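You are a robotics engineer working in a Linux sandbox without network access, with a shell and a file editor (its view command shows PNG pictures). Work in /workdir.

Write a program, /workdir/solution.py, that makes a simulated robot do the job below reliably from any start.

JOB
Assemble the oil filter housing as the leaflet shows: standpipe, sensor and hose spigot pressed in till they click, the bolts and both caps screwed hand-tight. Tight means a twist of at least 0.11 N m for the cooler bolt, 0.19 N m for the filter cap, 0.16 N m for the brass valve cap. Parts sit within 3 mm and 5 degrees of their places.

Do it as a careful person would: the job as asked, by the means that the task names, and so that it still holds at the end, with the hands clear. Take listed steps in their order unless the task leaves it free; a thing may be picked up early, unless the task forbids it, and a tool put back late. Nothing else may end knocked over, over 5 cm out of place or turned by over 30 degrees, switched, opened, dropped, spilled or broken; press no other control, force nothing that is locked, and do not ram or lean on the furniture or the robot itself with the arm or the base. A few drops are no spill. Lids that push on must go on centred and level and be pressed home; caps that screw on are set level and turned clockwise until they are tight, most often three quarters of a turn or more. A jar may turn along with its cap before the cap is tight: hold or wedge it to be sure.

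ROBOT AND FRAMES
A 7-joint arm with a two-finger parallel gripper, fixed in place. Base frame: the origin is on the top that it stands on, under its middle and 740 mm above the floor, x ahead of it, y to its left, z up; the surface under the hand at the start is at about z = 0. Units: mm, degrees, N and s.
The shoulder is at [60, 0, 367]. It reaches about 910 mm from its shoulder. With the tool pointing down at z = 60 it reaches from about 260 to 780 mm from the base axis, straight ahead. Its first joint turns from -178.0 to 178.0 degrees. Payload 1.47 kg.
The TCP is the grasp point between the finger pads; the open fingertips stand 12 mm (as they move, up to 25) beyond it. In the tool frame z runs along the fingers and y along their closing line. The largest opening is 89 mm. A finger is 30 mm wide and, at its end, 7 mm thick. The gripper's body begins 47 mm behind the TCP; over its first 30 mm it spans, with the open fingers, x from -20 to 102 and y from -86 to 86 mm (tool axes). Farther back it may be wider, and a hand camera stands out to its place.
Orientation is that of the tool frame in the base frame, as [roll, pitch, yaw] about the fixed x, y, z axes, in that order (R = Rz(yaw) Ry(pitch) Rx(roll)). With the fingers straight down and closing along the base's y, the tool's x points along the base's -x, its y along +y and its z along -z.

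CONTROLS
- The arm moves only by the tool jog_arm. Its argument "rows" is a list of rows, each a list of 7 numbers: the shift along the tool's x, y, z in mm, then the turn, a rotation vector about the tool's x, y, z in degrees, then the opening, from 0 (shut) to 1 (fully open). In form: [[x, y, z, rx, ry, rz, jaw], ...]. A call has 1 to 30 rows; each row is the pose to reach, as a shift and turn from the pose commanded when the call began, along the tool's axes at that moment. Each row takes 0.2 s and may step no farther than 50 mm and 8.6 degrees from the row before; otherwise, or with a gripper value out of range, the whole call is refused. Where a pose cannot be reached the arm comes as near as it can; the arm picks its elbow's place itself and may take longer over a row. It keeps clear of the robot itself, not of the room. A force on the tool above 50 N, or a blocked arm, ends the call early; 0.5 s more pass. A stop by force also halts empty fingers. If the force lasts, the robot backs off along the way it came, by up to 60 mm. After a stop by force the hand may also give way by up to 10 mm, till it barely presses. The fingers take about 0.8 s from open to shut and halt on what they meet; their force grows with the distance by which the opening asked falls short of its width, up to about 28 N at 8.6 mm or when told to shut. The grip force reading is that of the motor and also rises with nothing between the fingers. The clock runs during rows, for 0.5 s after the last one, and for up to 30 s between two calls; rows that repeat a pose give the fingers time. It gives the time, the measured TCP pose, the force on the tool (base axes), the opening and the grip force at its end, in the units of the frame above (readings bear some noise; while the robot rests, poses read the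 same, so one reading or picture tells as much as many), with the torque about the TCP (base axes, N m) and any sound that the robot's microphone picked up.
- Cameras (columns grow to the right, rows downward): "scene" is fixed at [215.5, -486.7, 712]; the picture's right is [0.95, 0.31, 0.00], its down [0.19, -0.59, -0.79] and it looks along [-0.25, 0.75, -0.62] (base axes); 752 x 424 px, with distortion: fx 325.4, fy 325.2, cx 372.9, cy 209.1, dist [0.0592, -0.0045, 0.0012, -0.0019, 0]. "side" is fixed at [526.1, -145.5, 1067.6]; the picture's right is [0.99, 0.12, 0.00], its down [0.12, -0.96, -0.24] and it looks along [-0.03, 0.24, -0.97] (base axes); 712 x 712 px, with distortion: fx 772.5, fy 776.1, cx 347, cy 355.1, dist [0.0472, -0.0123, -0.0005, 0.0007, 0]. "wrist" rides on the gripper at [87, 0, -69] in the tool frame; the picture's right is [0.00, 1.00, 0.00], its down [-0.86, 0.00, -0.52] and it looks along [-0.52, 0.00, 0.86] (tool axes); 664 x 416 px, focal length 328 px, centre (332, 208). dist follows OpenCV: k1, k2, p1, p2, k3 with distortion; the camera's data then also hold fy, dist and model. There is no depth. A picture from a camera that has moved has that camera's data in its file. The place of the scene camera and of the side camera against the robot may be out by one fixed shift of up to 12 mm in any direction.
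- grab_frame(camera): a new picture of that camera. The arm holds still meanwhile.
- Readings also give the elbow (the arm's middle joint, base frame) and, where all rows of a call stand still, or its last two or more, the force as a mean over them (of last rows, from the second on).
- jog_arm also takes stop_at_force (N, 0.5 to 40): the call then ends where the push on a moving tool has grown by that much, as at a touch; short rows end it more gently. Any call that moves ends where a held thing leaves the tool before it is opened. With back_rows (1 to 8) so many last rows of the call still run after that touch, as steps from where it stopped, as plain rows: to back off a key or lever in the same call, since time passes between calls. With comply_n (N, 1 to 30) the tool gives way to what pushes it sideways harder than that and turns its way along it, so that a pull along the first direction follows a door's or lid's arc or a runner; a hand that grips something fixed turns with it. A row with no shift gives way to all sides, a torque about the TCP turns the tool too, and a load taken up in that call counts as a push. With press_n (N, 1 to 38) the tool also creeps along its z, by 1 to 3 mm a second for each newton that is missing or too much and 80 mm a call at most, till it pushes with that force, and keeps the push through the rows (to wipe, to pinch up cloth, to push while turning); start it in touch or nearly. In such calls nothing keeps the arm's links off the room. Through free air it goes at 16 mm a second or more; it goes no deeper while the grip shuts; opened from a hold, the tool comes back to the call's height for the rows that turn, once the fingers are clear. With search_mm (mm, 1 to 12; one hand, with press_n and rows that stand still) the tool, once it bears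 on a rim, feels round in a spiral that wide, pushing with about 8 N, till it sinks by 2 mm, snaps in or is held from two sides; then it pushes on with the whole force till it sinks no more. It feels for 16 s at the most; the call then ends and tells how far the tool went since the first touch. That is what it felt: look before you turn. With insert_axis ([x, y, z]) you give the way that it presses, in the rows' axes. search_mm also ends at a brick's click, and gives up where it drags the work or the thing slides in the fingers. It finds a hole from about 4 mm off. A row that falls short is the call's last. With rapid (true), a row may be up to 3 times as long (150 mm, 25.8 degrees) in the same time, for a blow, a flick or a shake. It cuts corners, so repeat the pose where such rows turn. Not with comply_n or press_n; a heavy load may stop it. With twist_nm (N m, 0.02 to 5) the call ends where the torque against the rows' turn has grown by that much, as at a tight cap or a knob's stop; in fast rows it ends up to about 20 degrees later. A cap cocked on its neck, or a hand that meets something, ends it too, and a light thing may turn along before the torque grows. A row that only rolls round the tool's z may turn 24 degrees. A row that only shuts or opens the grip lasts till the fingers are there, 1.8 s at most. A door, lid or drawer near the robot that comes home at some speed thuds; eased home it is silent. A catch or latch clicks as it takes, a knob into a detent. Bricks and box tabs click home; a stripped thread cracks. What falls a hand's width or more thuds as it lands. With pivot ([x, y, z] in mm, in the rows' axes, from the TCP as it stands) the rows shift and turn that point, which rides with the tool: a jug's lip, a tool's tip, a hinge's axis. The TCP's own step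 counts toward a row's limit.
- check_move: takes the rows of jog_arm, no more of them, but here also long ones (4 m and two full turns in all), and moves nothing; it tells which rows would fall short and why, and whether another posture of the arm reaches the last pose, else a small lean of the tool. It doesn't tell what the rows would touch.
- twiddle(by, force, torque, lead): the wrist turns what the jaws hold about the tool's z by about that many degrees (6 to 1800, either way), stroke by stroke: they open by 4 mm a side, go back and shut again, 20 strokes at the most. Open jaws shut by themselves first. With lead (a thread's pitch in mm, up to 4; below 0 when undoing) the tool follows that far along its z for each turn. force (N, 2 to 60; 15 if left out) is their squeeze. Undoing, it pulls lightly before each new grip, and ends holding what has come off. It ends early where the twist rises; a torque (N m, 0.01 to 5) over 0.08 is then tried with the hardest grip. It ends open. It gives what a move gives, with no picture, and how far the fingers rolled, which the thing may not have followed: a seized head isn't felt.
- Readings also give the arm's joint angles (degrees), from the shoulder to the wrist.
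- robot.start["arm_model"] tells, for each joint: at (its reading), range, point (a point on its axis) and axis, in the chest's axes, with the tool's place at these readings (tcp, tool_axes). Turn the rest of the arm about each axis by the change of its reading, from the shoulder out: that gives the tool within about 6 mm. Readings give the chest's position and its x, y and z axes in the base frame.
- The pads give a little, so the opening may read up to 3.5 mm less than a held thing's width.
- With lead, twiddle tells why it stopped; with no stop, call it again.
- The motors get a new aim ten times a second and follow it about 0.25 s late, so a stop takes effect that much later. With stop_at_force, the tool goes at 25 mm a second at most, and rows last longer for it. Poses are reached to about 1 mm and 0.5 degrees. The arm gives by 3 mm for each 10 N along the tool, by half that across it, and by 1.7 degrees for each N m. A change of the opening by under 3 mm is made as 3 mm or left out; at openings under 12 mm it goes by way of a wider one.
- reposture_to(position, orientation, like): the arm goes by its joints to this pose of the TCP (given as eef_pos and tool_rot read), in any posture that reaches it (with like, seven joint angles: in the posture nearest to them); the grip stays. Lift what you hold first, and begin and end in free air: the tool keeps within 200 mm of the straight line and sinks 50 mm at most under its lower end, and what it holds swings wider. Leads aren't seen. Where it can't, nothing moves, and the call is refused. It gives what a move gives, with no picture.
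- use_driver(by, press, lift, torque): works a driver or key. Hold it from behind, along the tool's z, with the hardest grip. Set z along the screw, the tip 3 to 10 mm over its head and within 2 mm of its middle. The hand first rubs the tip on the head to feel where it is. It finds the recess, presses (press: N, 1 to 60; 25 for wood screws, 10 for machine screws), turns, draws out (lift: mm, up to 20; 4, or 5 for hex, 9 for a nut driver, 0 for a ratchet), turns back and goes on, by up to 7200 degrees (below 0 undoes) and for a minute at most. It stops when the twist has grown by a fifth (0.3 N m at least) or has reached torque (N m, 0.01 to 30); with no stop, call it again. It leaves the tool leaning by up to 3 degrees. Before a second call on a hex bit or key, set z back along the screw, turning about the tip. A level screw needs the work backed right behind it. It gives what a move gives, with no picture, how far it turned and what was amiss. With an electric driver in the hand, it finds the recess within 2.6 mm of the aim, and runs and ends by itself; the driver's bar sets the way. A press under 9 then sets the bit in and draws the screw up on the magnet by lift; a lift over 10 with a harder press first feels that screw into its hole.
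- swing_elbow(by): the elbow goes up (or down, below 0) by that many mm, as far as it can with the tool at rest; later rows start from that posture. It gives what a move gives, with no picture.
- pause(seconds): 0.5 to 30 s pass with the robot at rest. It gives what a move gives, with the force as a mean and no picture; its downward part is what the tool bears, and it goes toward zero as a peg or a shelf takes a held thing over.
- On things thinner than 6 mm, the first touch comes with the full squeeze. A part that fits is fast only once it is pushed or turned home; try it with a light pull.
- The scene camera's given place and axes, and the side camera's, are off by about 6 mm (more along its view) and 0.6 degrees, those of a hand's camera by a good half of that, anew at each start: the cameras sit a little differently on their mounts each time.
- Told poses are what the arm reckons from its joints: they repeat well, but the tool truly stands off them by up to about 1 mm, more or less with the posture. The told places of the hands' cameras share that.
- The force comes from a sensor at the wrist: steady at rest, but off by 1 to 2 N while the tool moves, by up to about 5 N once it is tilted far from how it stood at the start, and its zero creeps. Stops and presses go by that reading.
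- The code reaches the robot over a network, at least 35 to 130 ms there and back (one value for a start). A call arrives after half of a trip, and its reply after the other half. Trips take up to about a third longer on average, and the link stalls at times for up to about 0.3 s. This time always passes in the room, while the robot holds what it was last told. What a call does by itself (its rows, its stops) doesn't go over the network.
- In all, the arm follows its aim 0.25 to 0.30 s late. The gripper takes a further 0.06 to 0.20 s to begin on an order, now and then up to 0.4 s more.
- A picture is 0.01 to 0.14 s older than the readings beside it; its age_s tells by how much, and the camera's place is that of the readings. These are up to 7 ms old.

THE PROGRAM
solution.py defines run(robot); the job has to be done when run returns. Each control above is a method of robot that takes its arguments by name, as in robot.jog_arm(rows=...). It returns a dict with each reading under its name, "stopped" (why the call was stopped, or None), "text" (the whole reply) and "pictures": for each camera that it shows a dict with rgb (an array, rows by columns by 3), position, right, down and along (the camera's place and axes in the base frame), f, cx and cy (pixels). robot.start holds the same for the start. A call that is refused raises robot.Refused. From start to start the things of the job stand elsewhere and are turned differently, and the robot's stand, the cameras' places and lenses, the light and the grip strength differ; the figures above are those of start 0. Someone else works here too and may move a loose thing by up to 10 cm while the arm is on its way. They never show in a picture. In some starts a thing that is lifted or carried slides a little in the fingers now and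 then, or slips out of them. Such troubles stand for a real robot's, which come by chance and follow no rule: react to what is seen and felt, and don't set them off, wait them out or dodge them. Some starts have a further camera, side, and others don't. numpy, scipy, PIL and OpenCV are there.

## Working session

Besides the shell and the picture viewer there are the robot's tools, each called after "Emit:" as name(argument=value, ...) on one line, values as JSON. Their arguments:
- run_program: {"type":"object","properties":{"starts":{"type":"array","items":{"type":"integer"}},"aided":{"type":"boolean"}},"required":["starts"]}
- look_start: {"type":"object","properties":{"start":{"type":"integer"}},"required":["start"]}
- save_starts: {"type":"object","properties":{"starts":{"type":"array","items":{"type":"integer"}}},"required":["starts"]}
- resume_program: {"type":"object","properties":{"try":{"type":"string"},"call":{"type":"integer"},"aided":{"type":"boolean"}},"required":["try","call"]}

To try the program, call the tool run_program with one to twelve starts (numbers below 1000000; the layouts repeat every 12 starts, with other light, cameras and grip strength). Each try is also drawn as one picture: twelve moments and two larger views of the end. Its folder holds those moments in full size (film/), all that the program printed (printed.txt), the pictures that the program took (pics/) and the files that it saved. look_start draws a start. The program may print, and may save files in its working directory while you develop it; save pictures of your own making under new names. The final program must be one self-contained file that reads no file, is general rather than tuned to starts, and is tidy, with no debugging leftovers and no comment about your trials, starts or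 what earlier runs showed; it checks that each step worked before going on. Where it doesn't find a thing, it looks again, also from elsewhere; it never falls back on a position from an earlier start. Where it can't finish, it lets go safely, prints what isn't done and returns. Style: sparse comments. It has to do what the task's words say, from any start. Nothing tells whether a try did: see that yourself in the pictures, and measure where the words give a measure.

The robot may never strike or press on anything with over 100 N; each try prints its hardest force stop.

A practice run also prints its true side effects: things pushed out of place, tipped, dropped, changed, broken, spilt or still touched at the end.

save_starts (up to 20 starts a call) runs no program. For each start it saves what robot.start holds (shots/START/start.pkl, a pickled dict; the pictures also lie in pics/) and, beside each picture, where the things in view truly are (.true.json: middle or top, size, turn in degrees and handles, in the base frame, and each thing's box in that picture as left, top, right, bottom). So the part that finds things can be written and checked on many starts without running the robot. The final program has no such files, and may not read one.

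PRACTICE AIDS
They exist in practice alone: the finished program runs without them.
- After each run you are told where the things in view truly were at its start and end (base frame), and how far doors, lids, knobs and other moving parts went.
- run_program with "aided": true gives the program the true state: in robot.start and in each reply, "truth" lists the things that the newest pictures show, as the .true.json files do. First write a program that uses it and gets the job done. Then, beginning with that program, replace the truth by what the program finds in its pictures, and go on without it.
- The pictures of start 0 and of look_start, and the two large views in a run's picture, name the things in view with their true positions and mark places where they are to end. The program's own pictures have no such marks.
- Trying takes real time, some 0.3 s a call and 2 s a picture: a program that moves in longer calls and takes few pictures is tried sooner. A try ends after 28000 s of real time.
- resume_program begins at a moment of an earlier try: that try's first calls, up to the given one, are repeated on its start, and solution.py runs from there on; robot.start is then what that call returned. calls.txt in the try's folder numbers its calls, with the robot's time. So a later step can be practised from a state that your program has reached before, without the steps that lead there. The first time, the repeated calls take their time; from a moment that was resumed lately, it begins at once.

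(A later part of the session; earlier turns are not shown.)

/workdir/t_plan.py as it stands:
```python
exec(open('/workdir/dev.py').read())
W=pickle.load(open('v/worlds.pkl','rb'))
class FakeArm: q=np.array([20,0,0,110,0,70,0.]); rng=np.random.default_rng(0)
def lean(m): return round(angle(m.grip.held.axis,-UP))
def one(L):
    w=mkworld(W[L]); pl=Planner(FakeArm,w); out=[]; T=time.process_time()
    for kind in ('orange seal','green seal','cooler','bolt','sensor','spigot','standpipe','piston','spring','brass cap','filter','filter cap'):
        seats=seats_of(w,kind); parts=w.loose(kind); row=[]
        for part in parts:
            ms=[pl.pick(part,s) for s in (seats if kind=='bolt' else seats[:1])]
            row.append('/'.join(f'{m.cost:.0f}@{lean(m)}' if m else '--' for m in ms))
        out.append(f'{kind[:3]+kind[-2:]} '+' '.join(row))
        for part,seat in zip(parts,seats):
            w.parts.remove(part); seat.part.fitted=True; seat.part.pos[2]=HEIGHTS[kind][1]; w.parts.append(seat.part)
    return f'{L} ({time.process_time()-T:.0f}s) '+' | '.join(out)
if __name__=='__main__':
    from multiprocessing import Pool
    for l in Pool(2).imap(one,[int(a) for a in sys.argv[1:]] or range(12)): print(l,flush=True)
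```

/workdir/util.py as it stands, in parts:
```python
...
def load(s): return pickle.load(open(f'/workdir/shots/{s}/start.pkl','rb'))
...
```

```bash
cd /workdir && cat src/d_vision.py
```

```text
# ---------------------------------------------------------------- fitting outlines to pictures

class Outline:
    """Points on a thing's edges in its own frame, with the edges' directions and the way out.

    Across each edge the picture map named in looks falls outward; a name with "?" may also rise.
    """

    def __init__(self, points, tangents, outward, looks):
        self.points = np.asarray(points, float)
        self.tangents = np.broadcast_to(tangents, self.points.shape)
        self.outward = np.broadcast_to(outward, self.points.shape)
        self.looks = np.broadcast_to(np.asarray(looks, "U8"), len(self.points))

    def __add__(self, other):
        return Outline(*(np.concatenate([getattr(self, k), getattr(other, k)])
                         for k in ("points", "tangents", "outward", "looks")))

    def __len__(self):
        return len(self.points)

    def only(self, keep):
        return Outline(self.points[keep], self.tangents[keep], self.outward[keep], self.looks[keep])

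    def seen(self, view, pos, R):
        """Pixels and outward normals in the picture."""
        points = self.points @ R.T + pos
        pixels = view.project(points)
        t = unit(view.project(points + self.tangents @ R.T * 0.3) - pixels)
        normals = np.column_stack([t[:, 1], -t[:, 0]])
        out = view.project(points + self.outward @ R.T * 0.3) - pixels
        return pixels, normals * np.where((normals * out).sum(1) < 0, -1, 1)[:, None]


def join(outlines):
    return sum(outlines[1:], outlines[0])


def circle(centre, radius, look, count=24):
    out = ring(count)
    return Outline(np.asarray(centre) + out * radius, np.cross(UP, out), out, look)


def segment(a, b, outward, look, count):
    a, b = np.asarray(a, float), np.asarray(b, float)
    return Outline(a + ((np.arange(count) + 0.5) / count)[:, None] * (b - a), unit(b - a), outward, look)


def rectangle(low, high, z, look, inset=10.0, spacing=8.0):
    (x0, y0), (x1, y1) = low, high
    nx, ny = int((x1 - x0) / spacing), int((y1 - y0) / spacing)
    return join([segment((x0 + inset, y, z), (x1 - inset, y, z), s * EY, look, nx) for y, s in ((y0, -1), (y1, 1))]
                + [segment((x, y0 + inset, z), (x, y1 - inset, z), s * EX, look, ny) for x, s in ((x0, -1), (x1, 1))])


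def steps_across(view, outline, pixels, normals, width):
    """The fall of each point's map over one pixel, at offsets along its normal."""
    offsets = np.linspace(-width, width, 2 * int(np.ceil(width * 3)) + 1)
    falls = np.zeros((len(pixels), len(offsets)))
    for look in set(outline.looks):
        i = outline.looks == look
        at = (pixels[i, None] + offsets[:, None] * normals[i, None]).astype(np.float32)
        half = (0.6 * normals[i, None]).astype(np.float32)
        image = view.map(look.rstrip("?"))
        inner, outer = (map_coordinates(image, np.moveaxis((at + s * half)[..., ::-1], -1, 0), order=1, mode="nearest")
                        for s in (-1, 1))
        falls[i] = np.abs(inner - outer) if look.endswith("?") else inner - outer
    return offsets, falls


def find_edges(view, outline, pos, R, width):
    """The picture's edge next to each point: pixels, normals and weights from 0 to 1."""
    pixels, normals = outline.seen(view, pos, R)
    offsets, falls = steps_across(view, outline, pixels, normals, width)
    j = (falls * (1 - 0.4 * (offsets / width) ** 2)).argmax(1)
    rows, k = np.arange(len(j)), np.clip(j, 1, len(offsets) - 2)
    near = np.clip(k[:, None] + np.arange(-3, 4), 0, len(offsets) - 1)
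    share = np.maximum(falls[rows[:, None], near] - 0.6 * falls[rows, k, None], 0) + 1e-9
    shift = (share * offsets[near]).sum(1) / share.sum(1)
    weight = np.clip((falls[rows, k] - 0.015) / 0.06, 0, 1) * (j == k)
    return pixels + shift[:, None] * normals, normals, weight


def visible(view, outline, pos, R, solids):
    points = outline.points @ R.T + pos
    keep = view.shows(view.project(points))
    if keep.any() and solids:
        keep[keep] = ~hidden(points[keep], view.eye, solids)
    return outline.only(keep)


def fit_outline(views, outline_for, pose_of, spread, widths, solids=()):
    """Fit the numbers x of pose_of(x) so that the outline lies on the pictures' edges.

    x starts at zero, and spread tells how far each number may be off.
    """
    x = np.zeros(len(spread))
    spread = np.asarray(spread, float)
    for width in widths:
        pos, R = pose_of(x)
        marks = []
        for view in views:
            outline = visible(view, outline_for(view, pos, R), pos, R, solids)
            if len(outline):
                marks.append((view, outline.points, *find_edges(view, outline, pos, R, width)))
        if not marks:
            break

        def misses(x):
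            pos, R = pose_of(x)
            return np.concatenate([((v.project(p @ R.T + pos) - e) * n).sum(1) for v, p, e, n, _ in marks])

        weight = np.concatenate([m[4] for m in marks])
        miss = misses(x)
        J = np.column_stack([(misses(x + d) - miss) / 0.01 for d in np.eye(len(x)) * 0.01])
        move = np.zeros(len(x))
        for scale in (width, width / 2, width / 3, width / 4):
            w = weight / (1 + ((miss + J @ move) / max(scale, 0.5)) ** 2) / max(width / 2, 1.0) ** 2
            move = -np.linalg.solve(J.T @ (J * w[:, None]) + np.diag(spread ** -2), J.T @ (w * miss) + x / spread ** 2)
        x = x + move
    return x


def support(view, outline, pos, R, solids=(), width=1.0, full=0.08):
    """How well the picture bears out the visible outline, from 0 to 1, and the share that is visible."""
    shown = visible(view, outline, pos, R, solids)
    if len(shown) < 6:
        return 0.0, 0.0
    _, falls = steps_across(view, shown, *shown.seen(view, pos, R), width)
    return float(np.clip(falls.max(1) / full, 0, 1).mean()), len(shown) / len(outline)


def level_pose(pos, R):
    """pose_of for a shift and a turn about the vertical."""
    return lambda x: (pos + x[:3], turn(UP * x[3]) @ R)


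def best_shift(view, outline, pos, R, reach, solids=()):
    """The level shift within reach that lays the outline best on the picture's edges."""
    outline = visible(view, outline, pos, R, solids)
    if len(outline) < 6:
        return np.zeros(3)
    step = max(0.8, reach / 12)
    shifts = level_grid((-reach, -reach), (reach + 0.1, reach + 0.1), step, 0).reshape(-1, 3)
    _, normals = outline.seen(view, pos, R)
    pixels = view.project((outline.points @ R.T + pos)[None] + shifts[:, None])
    half = normals * max(1.0, step * view.focal[0] / norm(pos - view.eye))
    total = np.zeros(len(shifts))
    for look in set(outline.looks):
        i = outline.looks == look
        image = view.map(look.rstrip("?"))
        inner, outer = (cv2.remap(image, (pixels[:, i] + s * half[i]).astype(np.float32), None, cv2.INTER_LINEAR,
                                  borderMode=cv2.BORDER_REPLICATE) for s in (-1, 1))
        total += np.tanh((np.abs(inner - outer) if look.endswith("?") else inner - outer) / 0.2).sum(1)
    return shifts[total.argmax()]


# ---------------------------------------------------------------- housing, rack and leaflet

def spots(view, look, grid, radius, full=0.15):
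    """How much each point of a level grid looks like a spot of that size."""
    size = radius / (grid[0, 1, 0] - grid[0, 0, 0])
    image, seen = view.flatten(view.map(look), grid)
    return np.clip((blur(image, size * 0.6) - blur(image, size * 2)) / full, -0.5, 1) * seen


def find_pattern(marks, grid, yaws):
    """The place at which the maps are highest at their points, and its score."""
    step = grid[0, 1, 0] - grid[0, 0, 0]
    pad, (h, w) = int(280 / step), grid.shape[:2]
    marks = [(np.pad(image, pad), np.array(points, float)[:, :2]) for image, points in marks]
    best = (-1e9, None)
    for yaw in yaws:
        total = np.zeros((h, w), np.float32)
        for image, points in marks:
            for u, v in np.round(points @ turn(UP * yaw)[:2, :2].T / step).astype(int) + pad:
                total += image[v:v + h, u:u + w]
        i = np.unravel_index(total.argmax(), total.shape)
        if total[i] > best[0]:
            best = (float(total[i]), Place(grid[i][:2], yaw))
    return best


def spot_rack(view):
    grid = level_grid((-850, -900), (980, 900), 4, 36)
    marks = [(spots(view, look, grid, radius, 0.25), RACK_SEATS[kind]) for kind, look, radius in
             (("orange seal", "orange", 10), ("green seal", "green", 9), ("spring", "blue", 7), ("brass cap", "yellow", 14))]
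    score, place = find_pattern(marks, grid, range(0, 360, 3))
    return score / 6, place


def spot_housing(view, guess):
    grid = level_grid(guess.origin - 220, guess.origin + 220, 2, DECK)
    ports = sum((HOLES[k] for k in ("orange seal", "green seal", "sensor", "spigot")), [])
    marks = [(spots(view, "dark", grid, 9, 0.25), ports), (spots(view, "dark", grid, 5, 0.25), HOLES["bolt"]),
             (spots(view, "light", grid, 22, 0.1) / 2, [(0, 0), (10, -50), (-50, -55), (-100, 0), (0, 25), (55, 0)])]
    score, place = find_pattern(marks, grid, guess.yaw + np.arange(-40, 40, 1.5))
    return score / 13, place


def housing_outline():
    holes = [circle((x, y, DECK), r, "dark", 32 if r > 8 else 20) for x, y, r in sum(HOLES.values(), [])]
    return join(holes + [circle((*BORE, DECK), 7.4, "dark")])


def register(view, outline, place, reach, yaws, solids):
    """The pose near a place at which a level outline lies best on one picture: quality, position, rotation."""
    middle, found = outline.points.mean(0), []
    for yaw in yaws:
        R = turn(UP * (place.yaw + yaw))
        pos = place.at(middle) - R @ middle
        pose_of = level_pose(pos + best_shift(view, outline, pos, R, reach, solids), R)
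        pos, R = pose_of(fit_outline([view], lambda *_: outline, pose_of, (5, 5, 5, 3), (4, 2.5, 1.5, 1.2), solids))
        quality, share = support(view, outline, pos, R, solids)
        found.append((quality * min(1.0, share / 0.4), pos, R))
    return max(found, key=lambda f: f[0])


def calibrate(views, housing, solids):
    """Fit the hand camera's mount and the housing's place together to several pictures of the holes."""
    outline, mount = housing_outline(), np.zeros(6)
    for reach, yaws in ((14, (0, -2, 2)), (3, (0,))):
        marks = []
        for view in views:
            view.remount(mount)
            quality, pos, R = register(view, outline, housing, reach, yaws, solids)
            if quality > 0.93:
                shown = visible(view, outline, pos, R, solids)
                marks.append((view, shown.points, *find_edges(view, shown, pos, R, 1.2)))
        if len(marks) < 3:
            raise Failed("the housing's holes are not seen")

        def misses(x):
            place, drifts = Place(housing.origin + x[6:9], housing.yaw + x[9]), x[10:].reshape(-1, 3)
            out = [x[:3] / 4, x[3:6] / 0.4, x[8:9] / 0.5, x[10:] / 0.35]
            for (view, points, edges, normals, weight), drift in zip(marks, drifts):
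                view.remount(x[:6])
                out.append(((view.project(place.at(points) + drift) - edges) * normals).sum(1) * weight)
            return np.concatenate(out)

        x = least_squares(misses, np.zeros(10 + 3 * len(marks)), max_nfev=12).x
        say("calibration", x[:10], len(marks), round(np.std(misses(x)), 2), round(np.std(x[10:]), 2))  #DBG
        mount, housing = x[:6], Place(housing.origin[:2] + x[6:8], housing.yaw + x[9])
    return mount, housing


def rack_outline():
    holes = [(x, 52, 4.3) for x in (0, 54, 108, 162)] + [(54, 104, 6.3), (108, 104, 8.3), (0, 156, 7.3)]
    return (join([circle((x, y, RACK_TOP), r, "dark") for x, y, r in holes])
            + rectangle((-27, -27), (189, 183), RACK_TOP - 1, "yellow", spacing=12))


def fit_rack(views, rack, solids, reach=16):
    """The rack's place from a near guess, and how well the pictures bear it out."""
    outline = rack_outline()
    view = max(views, key=lambda v: len(visible(v, outline, rack.origin, rack.R, solids)) / norm(v.eye - rack.origin) ** 0.3)
    best = (-1.0, rack)
    for yaw in rack.yaw + np.array([0, -3, 3]):
        R = turn(UP * yaw)
        pos = rack.at([81, 78, 0]) - R @ (81, 78, 0)
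        pose_of = level_pose(pos + best_shift(view, outline, pos, R, reach, solids), R)
        pos, R = pose_of(fit_outline(views, lambda *_: outline, pose_of, (5, 5, 0.3, 3), (5, 3, 2, 1.5), solids))
        holes = outline.only(outline.looks == "dark")
        quality = support(view, holes, pos, R, solids)[0]
        if quality > best[0]:
            best = (quality, Place(pos[:2], yaw_of(R[:, 0])))
    return best


def leaflet_outline():
    w, up = LEAFLET[0] / 2, turn(-EX * LEAFLET_LEAN) @ UP
    return join([segment((-w, 0, 1), (w, 0, 1), -EY, "light", 24)]
                + [segment((s * w, 0, 1), s * w * EX + up * 170, s * EX, "light", 10) for s in (-1, 1)])


def find_leaflet(views, housing, solids):
    """The middle of the leaflet's foot and its yaw, or None."""
    outline = leaflet_outline()
    shifts = housing.at(level_grid((-330, 70), (200, 330), 6, 0).reshape(-1, 3))
    best = (0.0, None)
    for yaw in housing.yaw + np.arange(-30, 31, 2):
        R = turn(UP * yaw)
        total, count = np.zeros((len(shifts), len(outline))), np.zeros((len(shifts), len(outline)))
        for view in views:
            inner, outer = (view.project(shifts[:, None] + (outline.points + s * 5 * outline.outward) @ R.T)
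                            for s in (-1, 1))
            seen = view.shows(inner) & view.shows(outer)
            a, b = (cv2.remap(view.map("light"), p.astype(np.float32), None, cv2.INTER_LINEAR) for p in (inner, outer))
            total += np.clip((a - b) / 0.4, -0.3, 1) * seen
            count += seen
        score = (total / (count + 0.3)).mean(1)
        if score.max() > best[0]:
            best = (float(score.max()), Place(shifts[score.argmax()][:2], yaw))
    print("leaflet score", round(best[0], 2))  #DBG
    if best[0] < 0.38:
        return None
    pose_of = level_pose(best[1].origin, best[1].R)
    pos, R = pose_of(fit_outline(views, lambda *_: outline, pose_of, (6, 6, 0.3, 2), (5, 3), solids))
    return Place(pos[:2], yaw_of(R[:, 0]))
```

```bash
cd /workdir && cat src/e_parts.py
```

```text
# ---------------------------------------------------------------- finding the parts

# The map in which a part stands out, up to each height along its axis.
LOOKS = {
    "orange seal": [(14, "orange")], "green seal": [(14, "green")], "spring": [(19, "blue")],
    "piston": [(28, "light?")], "brass cap": [(44, "yellow")], "filter": [(72, "dark")], "filter cap": [(80, "dark?")],
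    "bolt": [(30, "dark?")], "spigot": [(48, "dark?")], "standpipe": [(84, "light")],
    "sensor": [(14.3, "yellow"), (23.8, "light?"), (42, "purple")],
}

# Bands seen across a part: height along the axis, radius, map, and the way along the axis in which it falls.
BANDS = {
    "sensor": [(23.8, 9.1, "purple", -1)],
    "spigot": [(5.6, 7.9, "orange", -1), (8.4, 7.9, "orange", 1)],
}

# The spot by which a part is first noticed: map, radius, height along the axis, least contrast.
SIGNS = {
    "cooler": ("light", 30, 40, 0.12), "filter cap": ("dark", 30, 40, 0.08), "filter": ("yellow", 22, 40, 0.05),
    "standpipe": ("light", 11, 42, 0.1), "brass cap": ("yellow", 13, 22, 0.08), "sensor": ("purple", 9, 33, 0.06),
    "orange seal": ("orange", 10, 10, 0.08), "green seal": ("green", 9, 10, 0.06), "spring": ("blue", 7, 12, 0.06),
    "spigot": ("dark", 10, 26, 0.07), "piston": ("grey", 7, 20, 0.04), "bolt": ("dark", 7, 19, 0.035),
}

# How far the axis points up when a part lies on its side.
LYING = {"bolt": 0, "sensor": -6.8, "spigot": -7, "standpipe": -4.3, "filter cap": -4, "piston": 0, "spring": 0,
         "brass cap": -2, "filter": 0, "orange seal": 0, "green seal": 0}
USUALLY_LYING = ("bolt", "sensor", "spigot", "standpipe", "filter cap")
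REVERSIBLE = ("orange seal", "green seal", "spring", "filter")
FAINT = {"light": 0.014, "dark": 0.014, "blue": 0.08, "grey": 0.015}
BORES = {"orange seal": 7.0, "green seal": 5.0, "filter": 10.7}


def look_at(kind, height):
    return next((look for top, look in LOOKS[kind] if height <= top), LOOKS[kind][-1][1])


@functools.lru_cache(maxsize=None)
def round_outline(kind, rise, distance):
    """The outline of a round part for an eye in its x-z plane, that far and that high from its middle."""
    profile = np.array(PROFILES[kind], float)
    size = np.hypot(profile[-1, 0], 2 * profile[:, 1].max())
    eye = heading(0, rise) * distance + UP * profile[-1, 0] / 2
    spacing, off = np.sqrt(size) / 3.6, eye[0] + 1e-6
    rows = []
    for (s0, r0), (s1, r1) in zip(profile, profile[1:]):
        cosine = (r0 + (r1 - r0) / max(s1 - s0, 1e-6) * (eye[2] - s0)) / off
        count = int((s1 - s0) / spacing)
        for side in (-1, 1) if count and abs(cosine) < 1 else ():
            out = heading(side * np.degrees(np.arccos(cosine)))
            a, b = out * r0 + UP * s0, out * r1 + UP * s1
            rows += [(a + t * (b - a), unit(b - a), out, (s0 + s1) / 2) for t in (np.arange(count) + 0.5) / count]
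    for i, (s, r) in enumerate(profile):
        upper = i == len(profile) - 1 or (i > 0 and profile[i + 1, 1] < r)
        if upper or i == 0 or profile[i - 1, 1] < r:
            way = 1 if upper else -1
            rows += [(out * r + UP * s, np.cross(UP, out), out + way * UP, s - way * 0.1)
                     for out in ring(int(2 * np.pi * r / spacing / 1.3))]
    points, tangents, outward, heights = (np.array(a) for a in zip(*rows))
    sight = unit(points - eye)
    normals = unit(np.cross(tangents, sight))
    normals *= np.sign((normals * outward).sum(1))[:, None]
    ray = (points + normals * 0.7)[:, None] + sight[:, None] * np.linspace(-size, size, 121)[:, None] * 0.7
    inside = np.hypot(ray[..., 0], ray[..., 1]) < np.interp(ray[..., 2], *profile.T, left=-1, right=-1)
    keep = ~inside.any(1) & (np.abs((tangents * sight).sum(1)) < 0.93)
    outline = Outline(points, tangents, normals, [look_at(kind, s) for s in heights]).only(keep)
    for s, r, look, way in BANDS.get(kind, ()):
        out = np.array([heading(a) for a in np.linspace(-50, 50, 9)])
        if abs(eye[2] - s) < off:
            outline += Outline(out * r + UP * s, np.cross(UP, out), way * UP, look)
    if kind == "filter" and abs(eye[2] - 36) > 36 + off / 3:
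        outline += circle(UP * (72 if eye[2] > 36 else 0), BORES[kind], "dark?", 16)
    return outline


def cooler_outline(eye):
    holes = [circle((x, y, FLANGE), 4.6, "dark", 12) for x, y, _ in HOLES["bolt"]]
    (a, b), (c, d) = COOLER_PLATE, COOLER_BLOCK
    outline = join(holes + [rectangle((-a, -b), (a, b), FLANGE, "light"), rectangle((-c, -d), (c, d), COOLER_TOP, "light")])
    return outline.only(~hidden(outline.points, eye, Part("cooler", (0, 0, 0), np.eye(3)).solids()[1:]))


def outline_of(kind):
    def outline_for(view, pos, R):
        eye = (view.eye - pos) @ R
        if kind == "cooler":
            return cooler_outline(eye)
        eye = eye - UP * PROFILES[kind][-1][0] / 2
        o = round_outline(kind, 3 * round(30 - angle(eye, UP) / 3), 1.15 ** round(np.log(norm(eye)) / np.log(1.15)))
        if kind == "piston" and R[2, 2] > 0.9 and abs(pos[2] - RACK_TOP) < 9:
            # Its polished side mirrors the wood; only the shoulder and the stub stand out.
            o = o.only(o.points[:, 2] > 20.5) + circle(UP * 20, 7, "grey")
            o = Outline(o.points, o.tangents, o.outward, "grey").only((o.points[:, 0] > -5.5) | (o.points[:, 2] > 20.5))
        T = about(UP, yaw_of(eye)).T
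        return Outline(o.points @ T, o.tangents @ T, o.outward @ T, o.looks)
    return outline_for


def resting(kind, point, height, R, floor):
    """The part on a floor, with the place at that height along its axis over the point."""
    drop = 0.0
    if kind != "cooler":
        drop = min(s * R[2, 2] - r * np.sqrt(max(0.0, 1 - R[2, 2] ** 2)) for s, r in PROFILES[kind])
    pos = point - R[:, 2] * height
    return Part(kind, (pos[0], pos[1], floor - drop), R)


def settled(part):
    """The part as it comes to rest when it is let go on the bench."""
    if part.lying:
        R = frame(heading(yaw_of(part.axis), LYING[part.kind]), UP)
    else:
        R = swing(part.axis, UP * np.sign(part.axis[2])) @ part.R
    return resting(part.kind, part.middle, part.length / 2, R, 0)


def attitudes(kind, unusual):
    """The ways in which a part may be turned."""
    if kind == "cooler":
        return [turn(UP * yaw) for yaw in range(0, 180, 6)]
    step = 15 if PROFILES[kind][-1][0] < 45 else 10
    lying = [frame(heading(yaw, LYING[kind]), UP) for yaw in range(0, 360, step)]
    if unusual:
        return lying + [np.eye(3)] + [turn(EX * 180)] * (kind not in REVERSIBLE)
    return lying if kind in USUALLY_LYING else [np.eye(3)]


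def slopes(view, look, scale):
    """The directions in which a map falls, shortened where it falls little."""
    image = blur(view.map(look), 0.8 * scale) - blur(view.map(look), 3.5 * scale)
    x, y = (cv2.Sobel(image, cv2.CV_32F, *order, scale=-scale / 8) for order in ((1, 0), (0, 1)))
    size = np.sqrt(x * x + y * y + FAINT.get(look, 0.03) ** 2)
    return cv2.merge([x / size, y / size])


def agreement(view, outline, pixels, normals, scale):
    """How well the picture falls along each normal at the pixels, from 0 to 1."""
    out = np.zeros(pixels.shape[:-1], np.float32)
    u, v = np.moveaxis(np.clip(pixels.round().astype(int), 0, view.size - 1), -1, 0)
    for look in set(outline.looks):
        i = outline.looks == look
        g = slopes(view, look.rstrip("?"), scale)[v[..., i], u[..., i]]
        along = (g * normals[i]).sum(-1)
        value = along * along / (norm(g) + 1e-6)
        out[..., i] = np.where(along > 0, value, value * 0.75 * look.endswith("?"))
    return out


def search(view, part, reach, solids):
    """The part shifted to where its outline best matches the picture, with that match as its score."""
    full = outline_of(part.kind)(view, part.pos, part.R)
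    outline = visible(view, full, part.pos, part.R, solids)
    if len(outline) < max(8, 0.4 * len(full)):
        return part
    scale = 1 if part.length < 60 and part.radius < 20 else 2
    step = max(1.3 * scale * norm(part.pos - view.eye) / view.focal[0], reach / 12)
    shifts = level_grid((-reach, -reach), (reach + step / 2, reach + step / 2), step, 0).reshape(-1, 3)
    pixels, normals = outline.seen(view, part.pos, part.R)
    moves = view.project(part.middle + shifts) - view.project(part.middle)
    score = agreement(view, outline, pixels + moves[:, None], normals, scale).sum(1) / (len(outline) * 0.75 + len(full) * 0.25)
    found = part.moved(part.pos + shifts[score.argmax()], part.R)
    found.score = float(score.max())
    return found


def rating(view, part, solids):
    """How well a picture bears a part out, and the share of its outline that the picture shows."""
    full = outline_of(part.kind)(view, part.pos, part.R)
    outline = visible(view, full, part.pos, part.R, solids)
    if len(outline) < 8:
        return 0.0, 0.0
    pixels, normals = outline.seen(view, part.pos, part.R)
    near = pixels + np.array([-1.0, 0.0, 1.0])[:, None, None] * normals
    agrees = agreement(view, outline, near, normals, 1).max(0)
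    score = agrees.mean()
    if part.kind == "bolt":
        # A dark strip matches a bolt's sides too, but not all round, and as well when shifted.
        along = view.project(part.middle + part.axis) - view.project(part.middle)
        shifted = np.mean([agreement(view, outline, near + along * s, normals, 1).max(0).mean() for s in (-14, -9, 9, 14)])
        x, y = unit(along)
        sides = np.maximum(0, normals @ np.array([(x, -x, y, -y), (y, -y, -x, x)])) ** 2
        score = np.prod((agrees @ sides + score / 2) / (sides.sum(0) + 0.5)) ** 0.25 - 0.35 * (shifted - 0.47)
    return float(score), len(outline) / len(full)


def refine(views, part, solids, lift=1.0, pitch=0.1, widths=(4, 2.5, 1.5, 1.2)):
    """Fit a part's pose to pictures; lift and pitch tell how far its height and slope may be off."""
    middle = part.middle
    level = np.cross(UP, part.axis)
    level = unit(level) if norm(level) > 0.3 else EX
    upright = abs(part.axis[2]) > 0.95

    def pose_of(x):
        R = turn(UP * x[3]) @ turn(level * x[4] + np.cross(UP, level) * x[5]) @ part.R
        return middle + x[:3] - R[:, 2] * part.length / 2, R

    x = fit_outline(views, outline_of(part.kind), pose_of, (4, 4, 0.02 if upright else lift, 8, pitch, pitch if upright else 0.01), widths, solids)
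    found = part.moved(*pose_of(x))
    rated = np.array([rating(v, found, solids) for v in views])
    found.score = float(rated[:, 0] @ rated[:, 1] / max(rated[:, 1].sum(), 0.7))
    return found


def tumbled(views, part, solids):
    """The best fit to pictures from several sides, whichever way the part is turned."""
    tried = []
    for rise, yaw in itertools.product(range(0 if part.kind in REVERSIBLE else -66, 67, 22), range(0, 360, 30)):
        guess = part.posed(part.middle, frame(heading(yaw, rise), UP))
        found = [search(view, guess, 8, solids) for view in views]
        across = np.array([np.eye(3) - np.outer(*[unit(p.middle - v.eye)] * 2) for p, v in zip(found, views)])
        shift = np.linalg.solve(across.sum(0) + 0.01 * np.eye(3), sum(a @ (p.middle - part.middle) for a, p in zip(across, found)))
        tried.append((sum(p.score for p in found), guess.moved(guess.pos + shift, guess.R)))
    best = [refine(views, guess, solids, 3, 15) for _, guess in sorted(tried, key=lambda t: -t[0])[:5]]
    return max(best, key=lambda p: p.score)


def notice(view, kind, world, centre, reach, floors, most):
    """The strongest spots of a part's look within reach of a point, as points on their floors."""
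    look, radius, _, least = SIGNS[kind]
    height = {"cooler": 40, "filter": 40, "filter cap": 32}.get(kind, 10)
    solids, found = world.solids(), []
    for floor in floors:
        middle, span = (centre, reach) if floor == 0 else (world.rack.at([81, 78, 0]) if floor == RACK_TOP else world.housing.origin, 170)
        grid = level_grid(middle - span - 40, middle + span + 40, radius / 3, floor + height)
        image, seen = view.flatten(view.map(look), grid)
        image = blur(image, 2.4)
        xx, yy, xy = (cv2.Sobel(image, cv2.CV_32F, *order) * 2.9 for order in ((2, 0), (0, 2), (1, 1)))
        strength = np.sqrt(np.maximum(0, xx * yy - xy * xy)) * np.where(xx < 0, 1.0, 0.6 * (kind == "bolt")) * seen
        peak = (strength >= cv2.dilate(strength, np.ones((7, 7)))) & (strength > least)
        points, strength = grid[peak], strength[peak]
        keep = (norm((points - centre)[:, :2]) < reach) & (norm(points - view.eye) < 500)
        points, strength = points[keep], strength[keep]
        if not len(points):
            continue
        keep = (clearance(points, 0.0, solids) > min(radius * 0.4, height - 9)) & ~hidden(points + UP * 4, view.eye, solids)
        for point, value in zip(points[keep], strength[keep]):
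            under = world.floor(point)
            if abs(under - floor) < 2 or (under, floor) == (LEDGE, 0):
                found.append((value, np.array([point[0], point[1], under])))
    return [point for _, point in sorted(found, key=lambda f: -f[0])[:most]]


def candidates(view, kind, world, centre, reach, unusual=False):
    """The likeliest poses of a kind of part in one picture, best first."""
    _, radius, height, _ = SIGNS[kind]
    solids, out = world.solids(), []
    floors = (0, RACK_TOP, DECK) if unusual else (0, RACK_TOP) if kind in RACK_SEATS else (0,)
    if unusual and world.fitted("cooler"):
        floors += (DECK + FLANGE, DECK + COOLER_TOP)
    for point in notice(view, kind, world, centre, reach, floors, 14 if kind == "bolt" else 5):
        near = [s for s in solids if s.distance(point + UP * 10) < 130]
        span = {"standpipe": 38, "spigot": 14, "cooler": 50, "filter cap": 26, "filter": 26}.get(kind, 10)
        tried = []
        for R in attitudes(kind, unusual):
            floor = point[2] - 5 * (point[2] == RACK_TOP and kind in ("piston", "spring") and R[2, 2] > 0.9)
            tried.append(search(view, resting(kind, point, height, R, floor), span, ()))
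        best = max(tried, key=lambda p: p.score)
        if best.score > 0.3:
            out.append(refine([view], best, near, widths=(3, 2, 1.5)))
    return sorted(out, key=lambda p: -p.score)
```

```bash
cd /workdir && export OMP_NUM_THREADS=1; cat t_seq.py; python3 - <<'E'
import glob,pickle,numpy as np
for run in sorted(glob.glob('runs/030*')):
    Q=[]
    with open(run+'/views.pkl','rb') as f:
        try:
            while True:
                e=pickle.load(f); Q.append((round(e['q'][1]),e['call'],round(e['p'][2])))
        except EOFError: pass
    print(run[-2:],sorted(Q)[:5])
E
```

```text
exec(open('/workdir/t_plan.py').read().split("if __name__")[0])
def make(L, prep=None):
    w=mkworld(W[L]); job=Job.__new__(Job); job.world=w; job.arm=FakeArm; pl=job.planner=Planner(FakeArm,w); out=[]; job.fetches=0
    class S:
        ghosts=[]
        def locate(k): return w.loose(k)
        def lose(p): w.parts.remove(p)
        doubt=lose
    job.scout=S
    globals()['say']=lambda *a:None
    def take(part,move,seated=False):
        w.parts.remove(part); job.taken=(part,move); out.append(f'{part.kind[:3]+part.kind[-2:]}:{move.cost:.0f}'); return move.grip
    def insert(grip,seat):
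        assert pl.place(grip,seat); p=seat.part.moved(seat.part.pos,seat.part.R); w.parts.append(p); out[-1]+='^'*(not seat.mouth); return p
    def fasten(p,seat):
        k=p.kind
        try:
            if k in THREADS: m,arc=pl.overhead(p,p.pos[2]+THREADS[k][3],THREADS[k][2]+12,True); out[-1]+=f'(s{m.cost:.0f},j{m.q[6]:.0f},a{arc})'
            elif k in SEALS: m,_=pl.overhead(p,DECK+1.5,GRIPPED[k][2]+8); out[-1]+=f'(p{m.cost:.0f})'
            elif k in PRESSES: m,_=pl.overhead(p,HEIGHTS[k][1]+p.length-1,0.); out[-1]+=f'(p{m.cost:.0f})'
            elif k in PINCHES: m,arc=pl.overhead(p,HEIGHTS[k][1]+PINCHES[k][1],24.,True); out[-1]+=f'(n{m.cost:.0f},a{arc})'
        except Failed: out[-1]+='(NO OVERHEAD)'
        p.fitted=True; p.pos[2]=HEIGHTS[k][1]
    def put_down(seat):
        part,taking=job.taken
        m=pl.lay_down(part,taking,job.next_seats(part,seat)); h=m.grip.held; p=h.moved(m.points[-1]+m.R@h.pos,m.R@h.R)
        w.parts.append(settled(p)); out[-1]+='>'
    def drag(p,m,shift):
        q=resting(p.kind,p.middle+shift,p.length/2,p.R,w.floor(p.middle+shift)); p.pos=q.pos; out.append(f'DRAG {p.kind} {w.housing.R.T@shift} tilt {angle(m.R[:,2],-UP):.0f}')
    job.take,job.insert,job.fasten,job.put_down,job.drag=take,insert,fasten,put_down,drag
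    return job,w,out
def play(job,w,out,kinds):
    for kind in kinds:
        for i in range(14 if len(kinds)>1 else 6):
            if not w.open_seats(kind): break
            try: job.advance(kind)
            except Failed as e: out.append(f'FAIL {kind} {e}'); break
        else: out.append(f'LOOP {kind}')
def one(L):
    T=time.process_time(); job,w,out=make(L); play(job,w,out,ORDER)
    return f'{L} ({time.process_time()-T:.0f}s) '+' '.join(out)
if __name__=='__main__':
    from multiprocessing import Pool
    for l in Pool(2).imap(one,[int(a) for a in sys.argv[1:]] or range(12)): print(l,flush=True)
72 [(-28, 25, 241), (-19, 6, 321), (-17, 994, 192), (-17, 1016, 174), (-17, 1020, 174)]
73 [(-29, 39, 241), (-22, 4, 321), (-21, 886, 193), (-15, 302, 259), (-12, 264, 197)]
74 [(-30, 32, 240), (-16, 23, 196), (-15, 3, 351), (-12, 29, 241), (-10, 210, 113)]
75 [(-37, 40, 241), (-34, 31, 241), (-30, 52, 233), (-26, 43, 240), (-26, 55, 240)]
76 [(-28, 38, 239), (-26, 860, 241), (-25, 856, 241), (-21, 49, 241), (-21, 833, 240)]
77 [(-18, 2, 350), (-15, 911, 193), (-11, 560, 110), (-10, 23, 240), (-9, 88, 169)]
78 [(-18, 791, 188), (-14, 13, 172), (-13, 2, 351), (-13, 768, 143), (-12, 4, 318)]
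79 [(-34, 52, 232), (-29, 5, 321), (-29, 49, 240), (-28, 101, 226), (-26, 2, 350)]
80 [(-23, 50, 240), (-20, 39, 223), (-12, 37, 240), (-9, 350, 262), (-9, 909, 144)]
81 [(-19, 5, 351), (-16, 7, 321), (-16, 263, 215), (-14, 299, 259), (-14, 912, 192)]
82 [(-27, 7, 274), (-22, 41, 240), (-21, 5, 350), (-18, 312, 261), (-16, 55, 240)]
83 [(-19, 6, 318), (-16, 3, 350), (-16, 51, 241), (-13, 44, 241), (-13, 46, 174)]
```

```bash
cd /workdir && cat show.py; ls runs/030_start72/ runs/030_start72/film | head -40; ls v | head -40; cat dev.py | head -60
```

```text
exec(open('/workdir/dev.py').read())
D=views_of(sys.argv[1]); want=[int(a) for a in sys.argv[2:]]
ims=[]
for d in D:
    if want and d['call'] not in want: continue
    v=mkview(d); im=gam(v.rgb[:,:,::-1].copy(),.7)
    if d['load']:
        k,p,R=d['load']; pos=d['p']+d['R']@p; R=d['R']@R
        px,_=outline_of(k)(v,pos,R).seen(v,pos,R)
        for u in px: cv2.circle(im,(int(u[0]),int(u[1])),0,(0,255,0),-1)
    ims.append(label(im,d['call']))
cv2.imwrite('/tmp/s.png',grid_of(ims,2))
runs/030_start72/:
calls.txt
film
film.png
pics
printed.txt
solution.py
state.pkl
trace.txt
views.pkl

runs/030_start72/film:
00_0s.png
01_71s.png
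02_117s.png
03_187s.png
04_291s.png
05_447s.png
06_782s.png
07_990s.png
08_1265s.png
09_1583s.png
10_1946s.png
11_2424s.png
a.png
b.png
bolts.pkl
cal.pkl
cal0.pkl
det12.pkl
det13.pkl
det14.pkl
det15.pkl
det16.pkl
det17.pkl
det18.pkl
det19.pkl
det20.pkl
det21.pkl
det22.pkl
det23.pkl
feat.pkl
hous.pkl
leaf0.png
leaf1.png
leaf2.png
scene0.png
scene1.png
side0.png
side1.png
worlds.pkl
wrist0.png
wrist1.png
import glob,pickle,time,os,json,sys
for _f in sorted(glob.glob('/workdir/src/[a-x]*.py')): exec(compile(open(_f).read(),_f,'exec'))
from util import mosaic,gam,truth,load,rackpose
np.set_printoptions(precision=2,suppress=True,linewidth=170)
def say(*a): print(*a)
def rundir(r): return glob.glob(f'/workdir/runs/{int(r):03d}_*')[0] if str(r).isdigit() else r
def views_of(r):
    out=[]
    with open(rundir(r)+'/views.pkl','rb') as f:
        while True:
            try: d=pickle.load(f)
            except EOFError: break
            d['picture']['rgb']=cv2.imdecode(d['picture']['rgb'],1); out.append(d)
    return out
def mkview(d,mount=None):
    a=Arm.__new__(Arm); a.mount=d['mount'] if mount is None else mount; a.p,a.R,a.gap=d['p'],d['R'],d['gap']
    v=a.make_view(d['picture'],d['camera']); v.d=d; return v
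def mkworld(d):
    w=World(); w.housing,w.rack,w.leaflet=[p and Place(*p) for p in d['places']]
    for k,p,R,f in d['parts']:
        w.parts.append(Part(k,p,R)); w.parts[-1].fitted=f
    return w
def crop(view,centre,size=120,scale=3,marks=(),g=.75):
    c=view.project(centre); M=np.array([[scale,0,scale*(size/2-c[0])],[0,scale,scale*(size/2-c[1])]])
    im=gam(cv2.warpAffine(view.rgb[:,:,::-1].copy(),M,(int(size*scale),)*2,flags=cv2.INTER_CUBIC),g)
    for px,col in marks:
        for u in px@M[:,:2].T+M[:,2]: cv2.circle(im,(int(u[0]*8),int(u[1]*8)),6,col,-1,cv2.LINE_AA,3)
    return im
SURVEY={int(r.split('start')[1]):r for r in sorted(glob.glob('/workdir/runs/009_*')+glob.glob('/workdir/runs/010_*'))}
def grid_of(ims,n):
    ims=list(ims)+[np.zeros_like(ims[0])]*(-len(ims)%n)
    return np.vstack([np.hstack(ims[i:i+n]) for i in range(0,len(ims),n)])
def label(im,t):
    cv2.putText(im,str(t),(3,14),0,.45,(0,255,255),1,cv2.LINE_AA); return im
def off_truth(*a): return ''
def some_views(r,lo,hi):
    out=[]
    with open(r+'/views.pkl','rb') as f:
        while True:
            try: d=pickle.load(f)
            except EOFError: break
            if d['call']>hi: break
            if d['call']>=lo: d['picture']['rgb']=cv2.imdecode(d['picture']['rgb'],1); out.append(d)
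    return out
```

View /workdir/runs/030_start72/film.png

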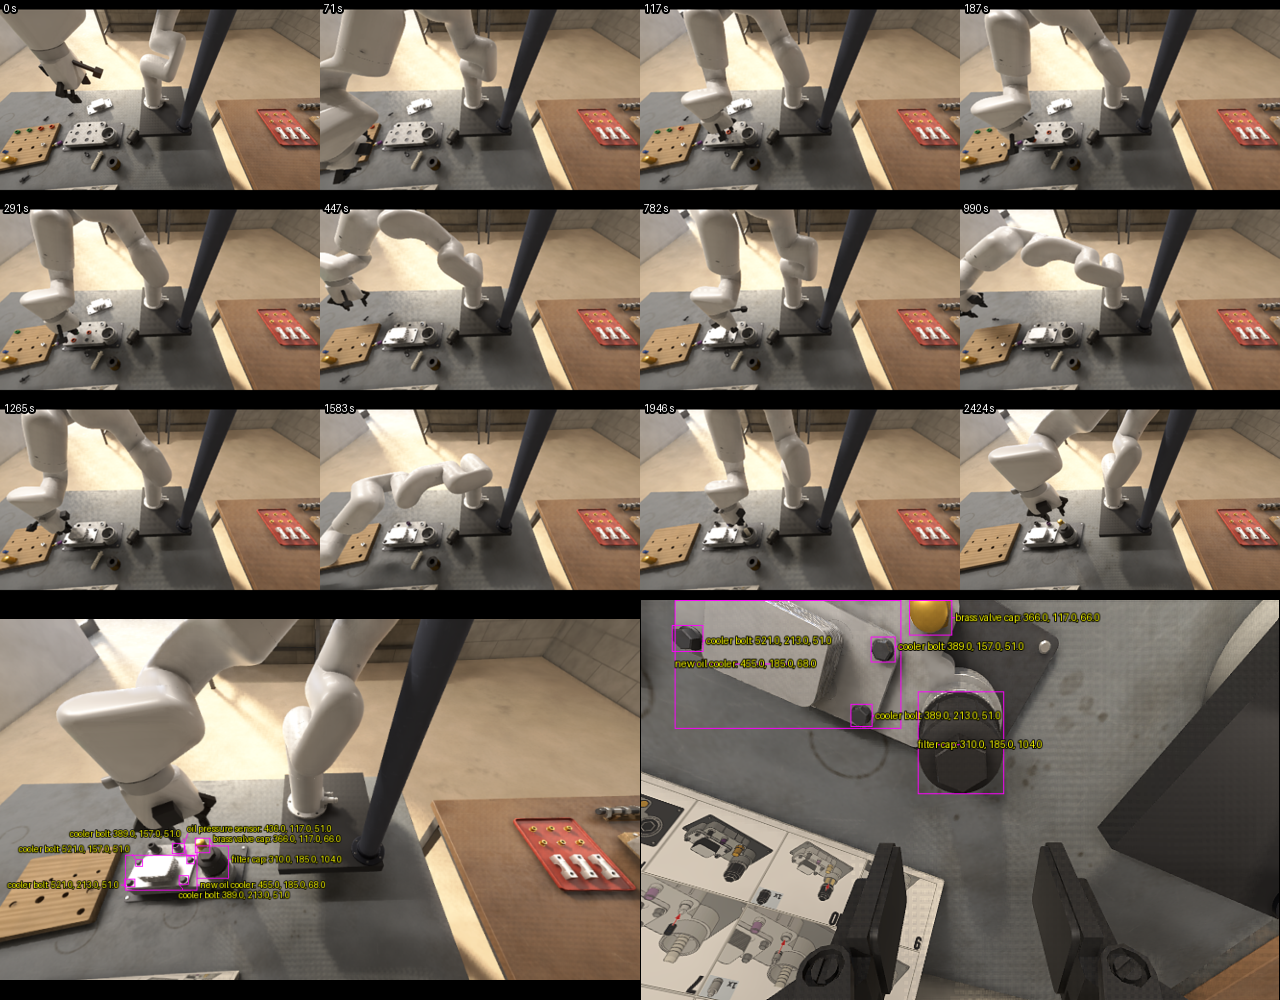

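```bash
cd /workdir && python3 -c "
from PIL import Image
for n in ('leaf0','leaf1','leaf2'): print(Image.open(f'v/{n}.png').size)"
```

```text
(1728, 1440)
(1728, 1440)
(1728, 1440)
```

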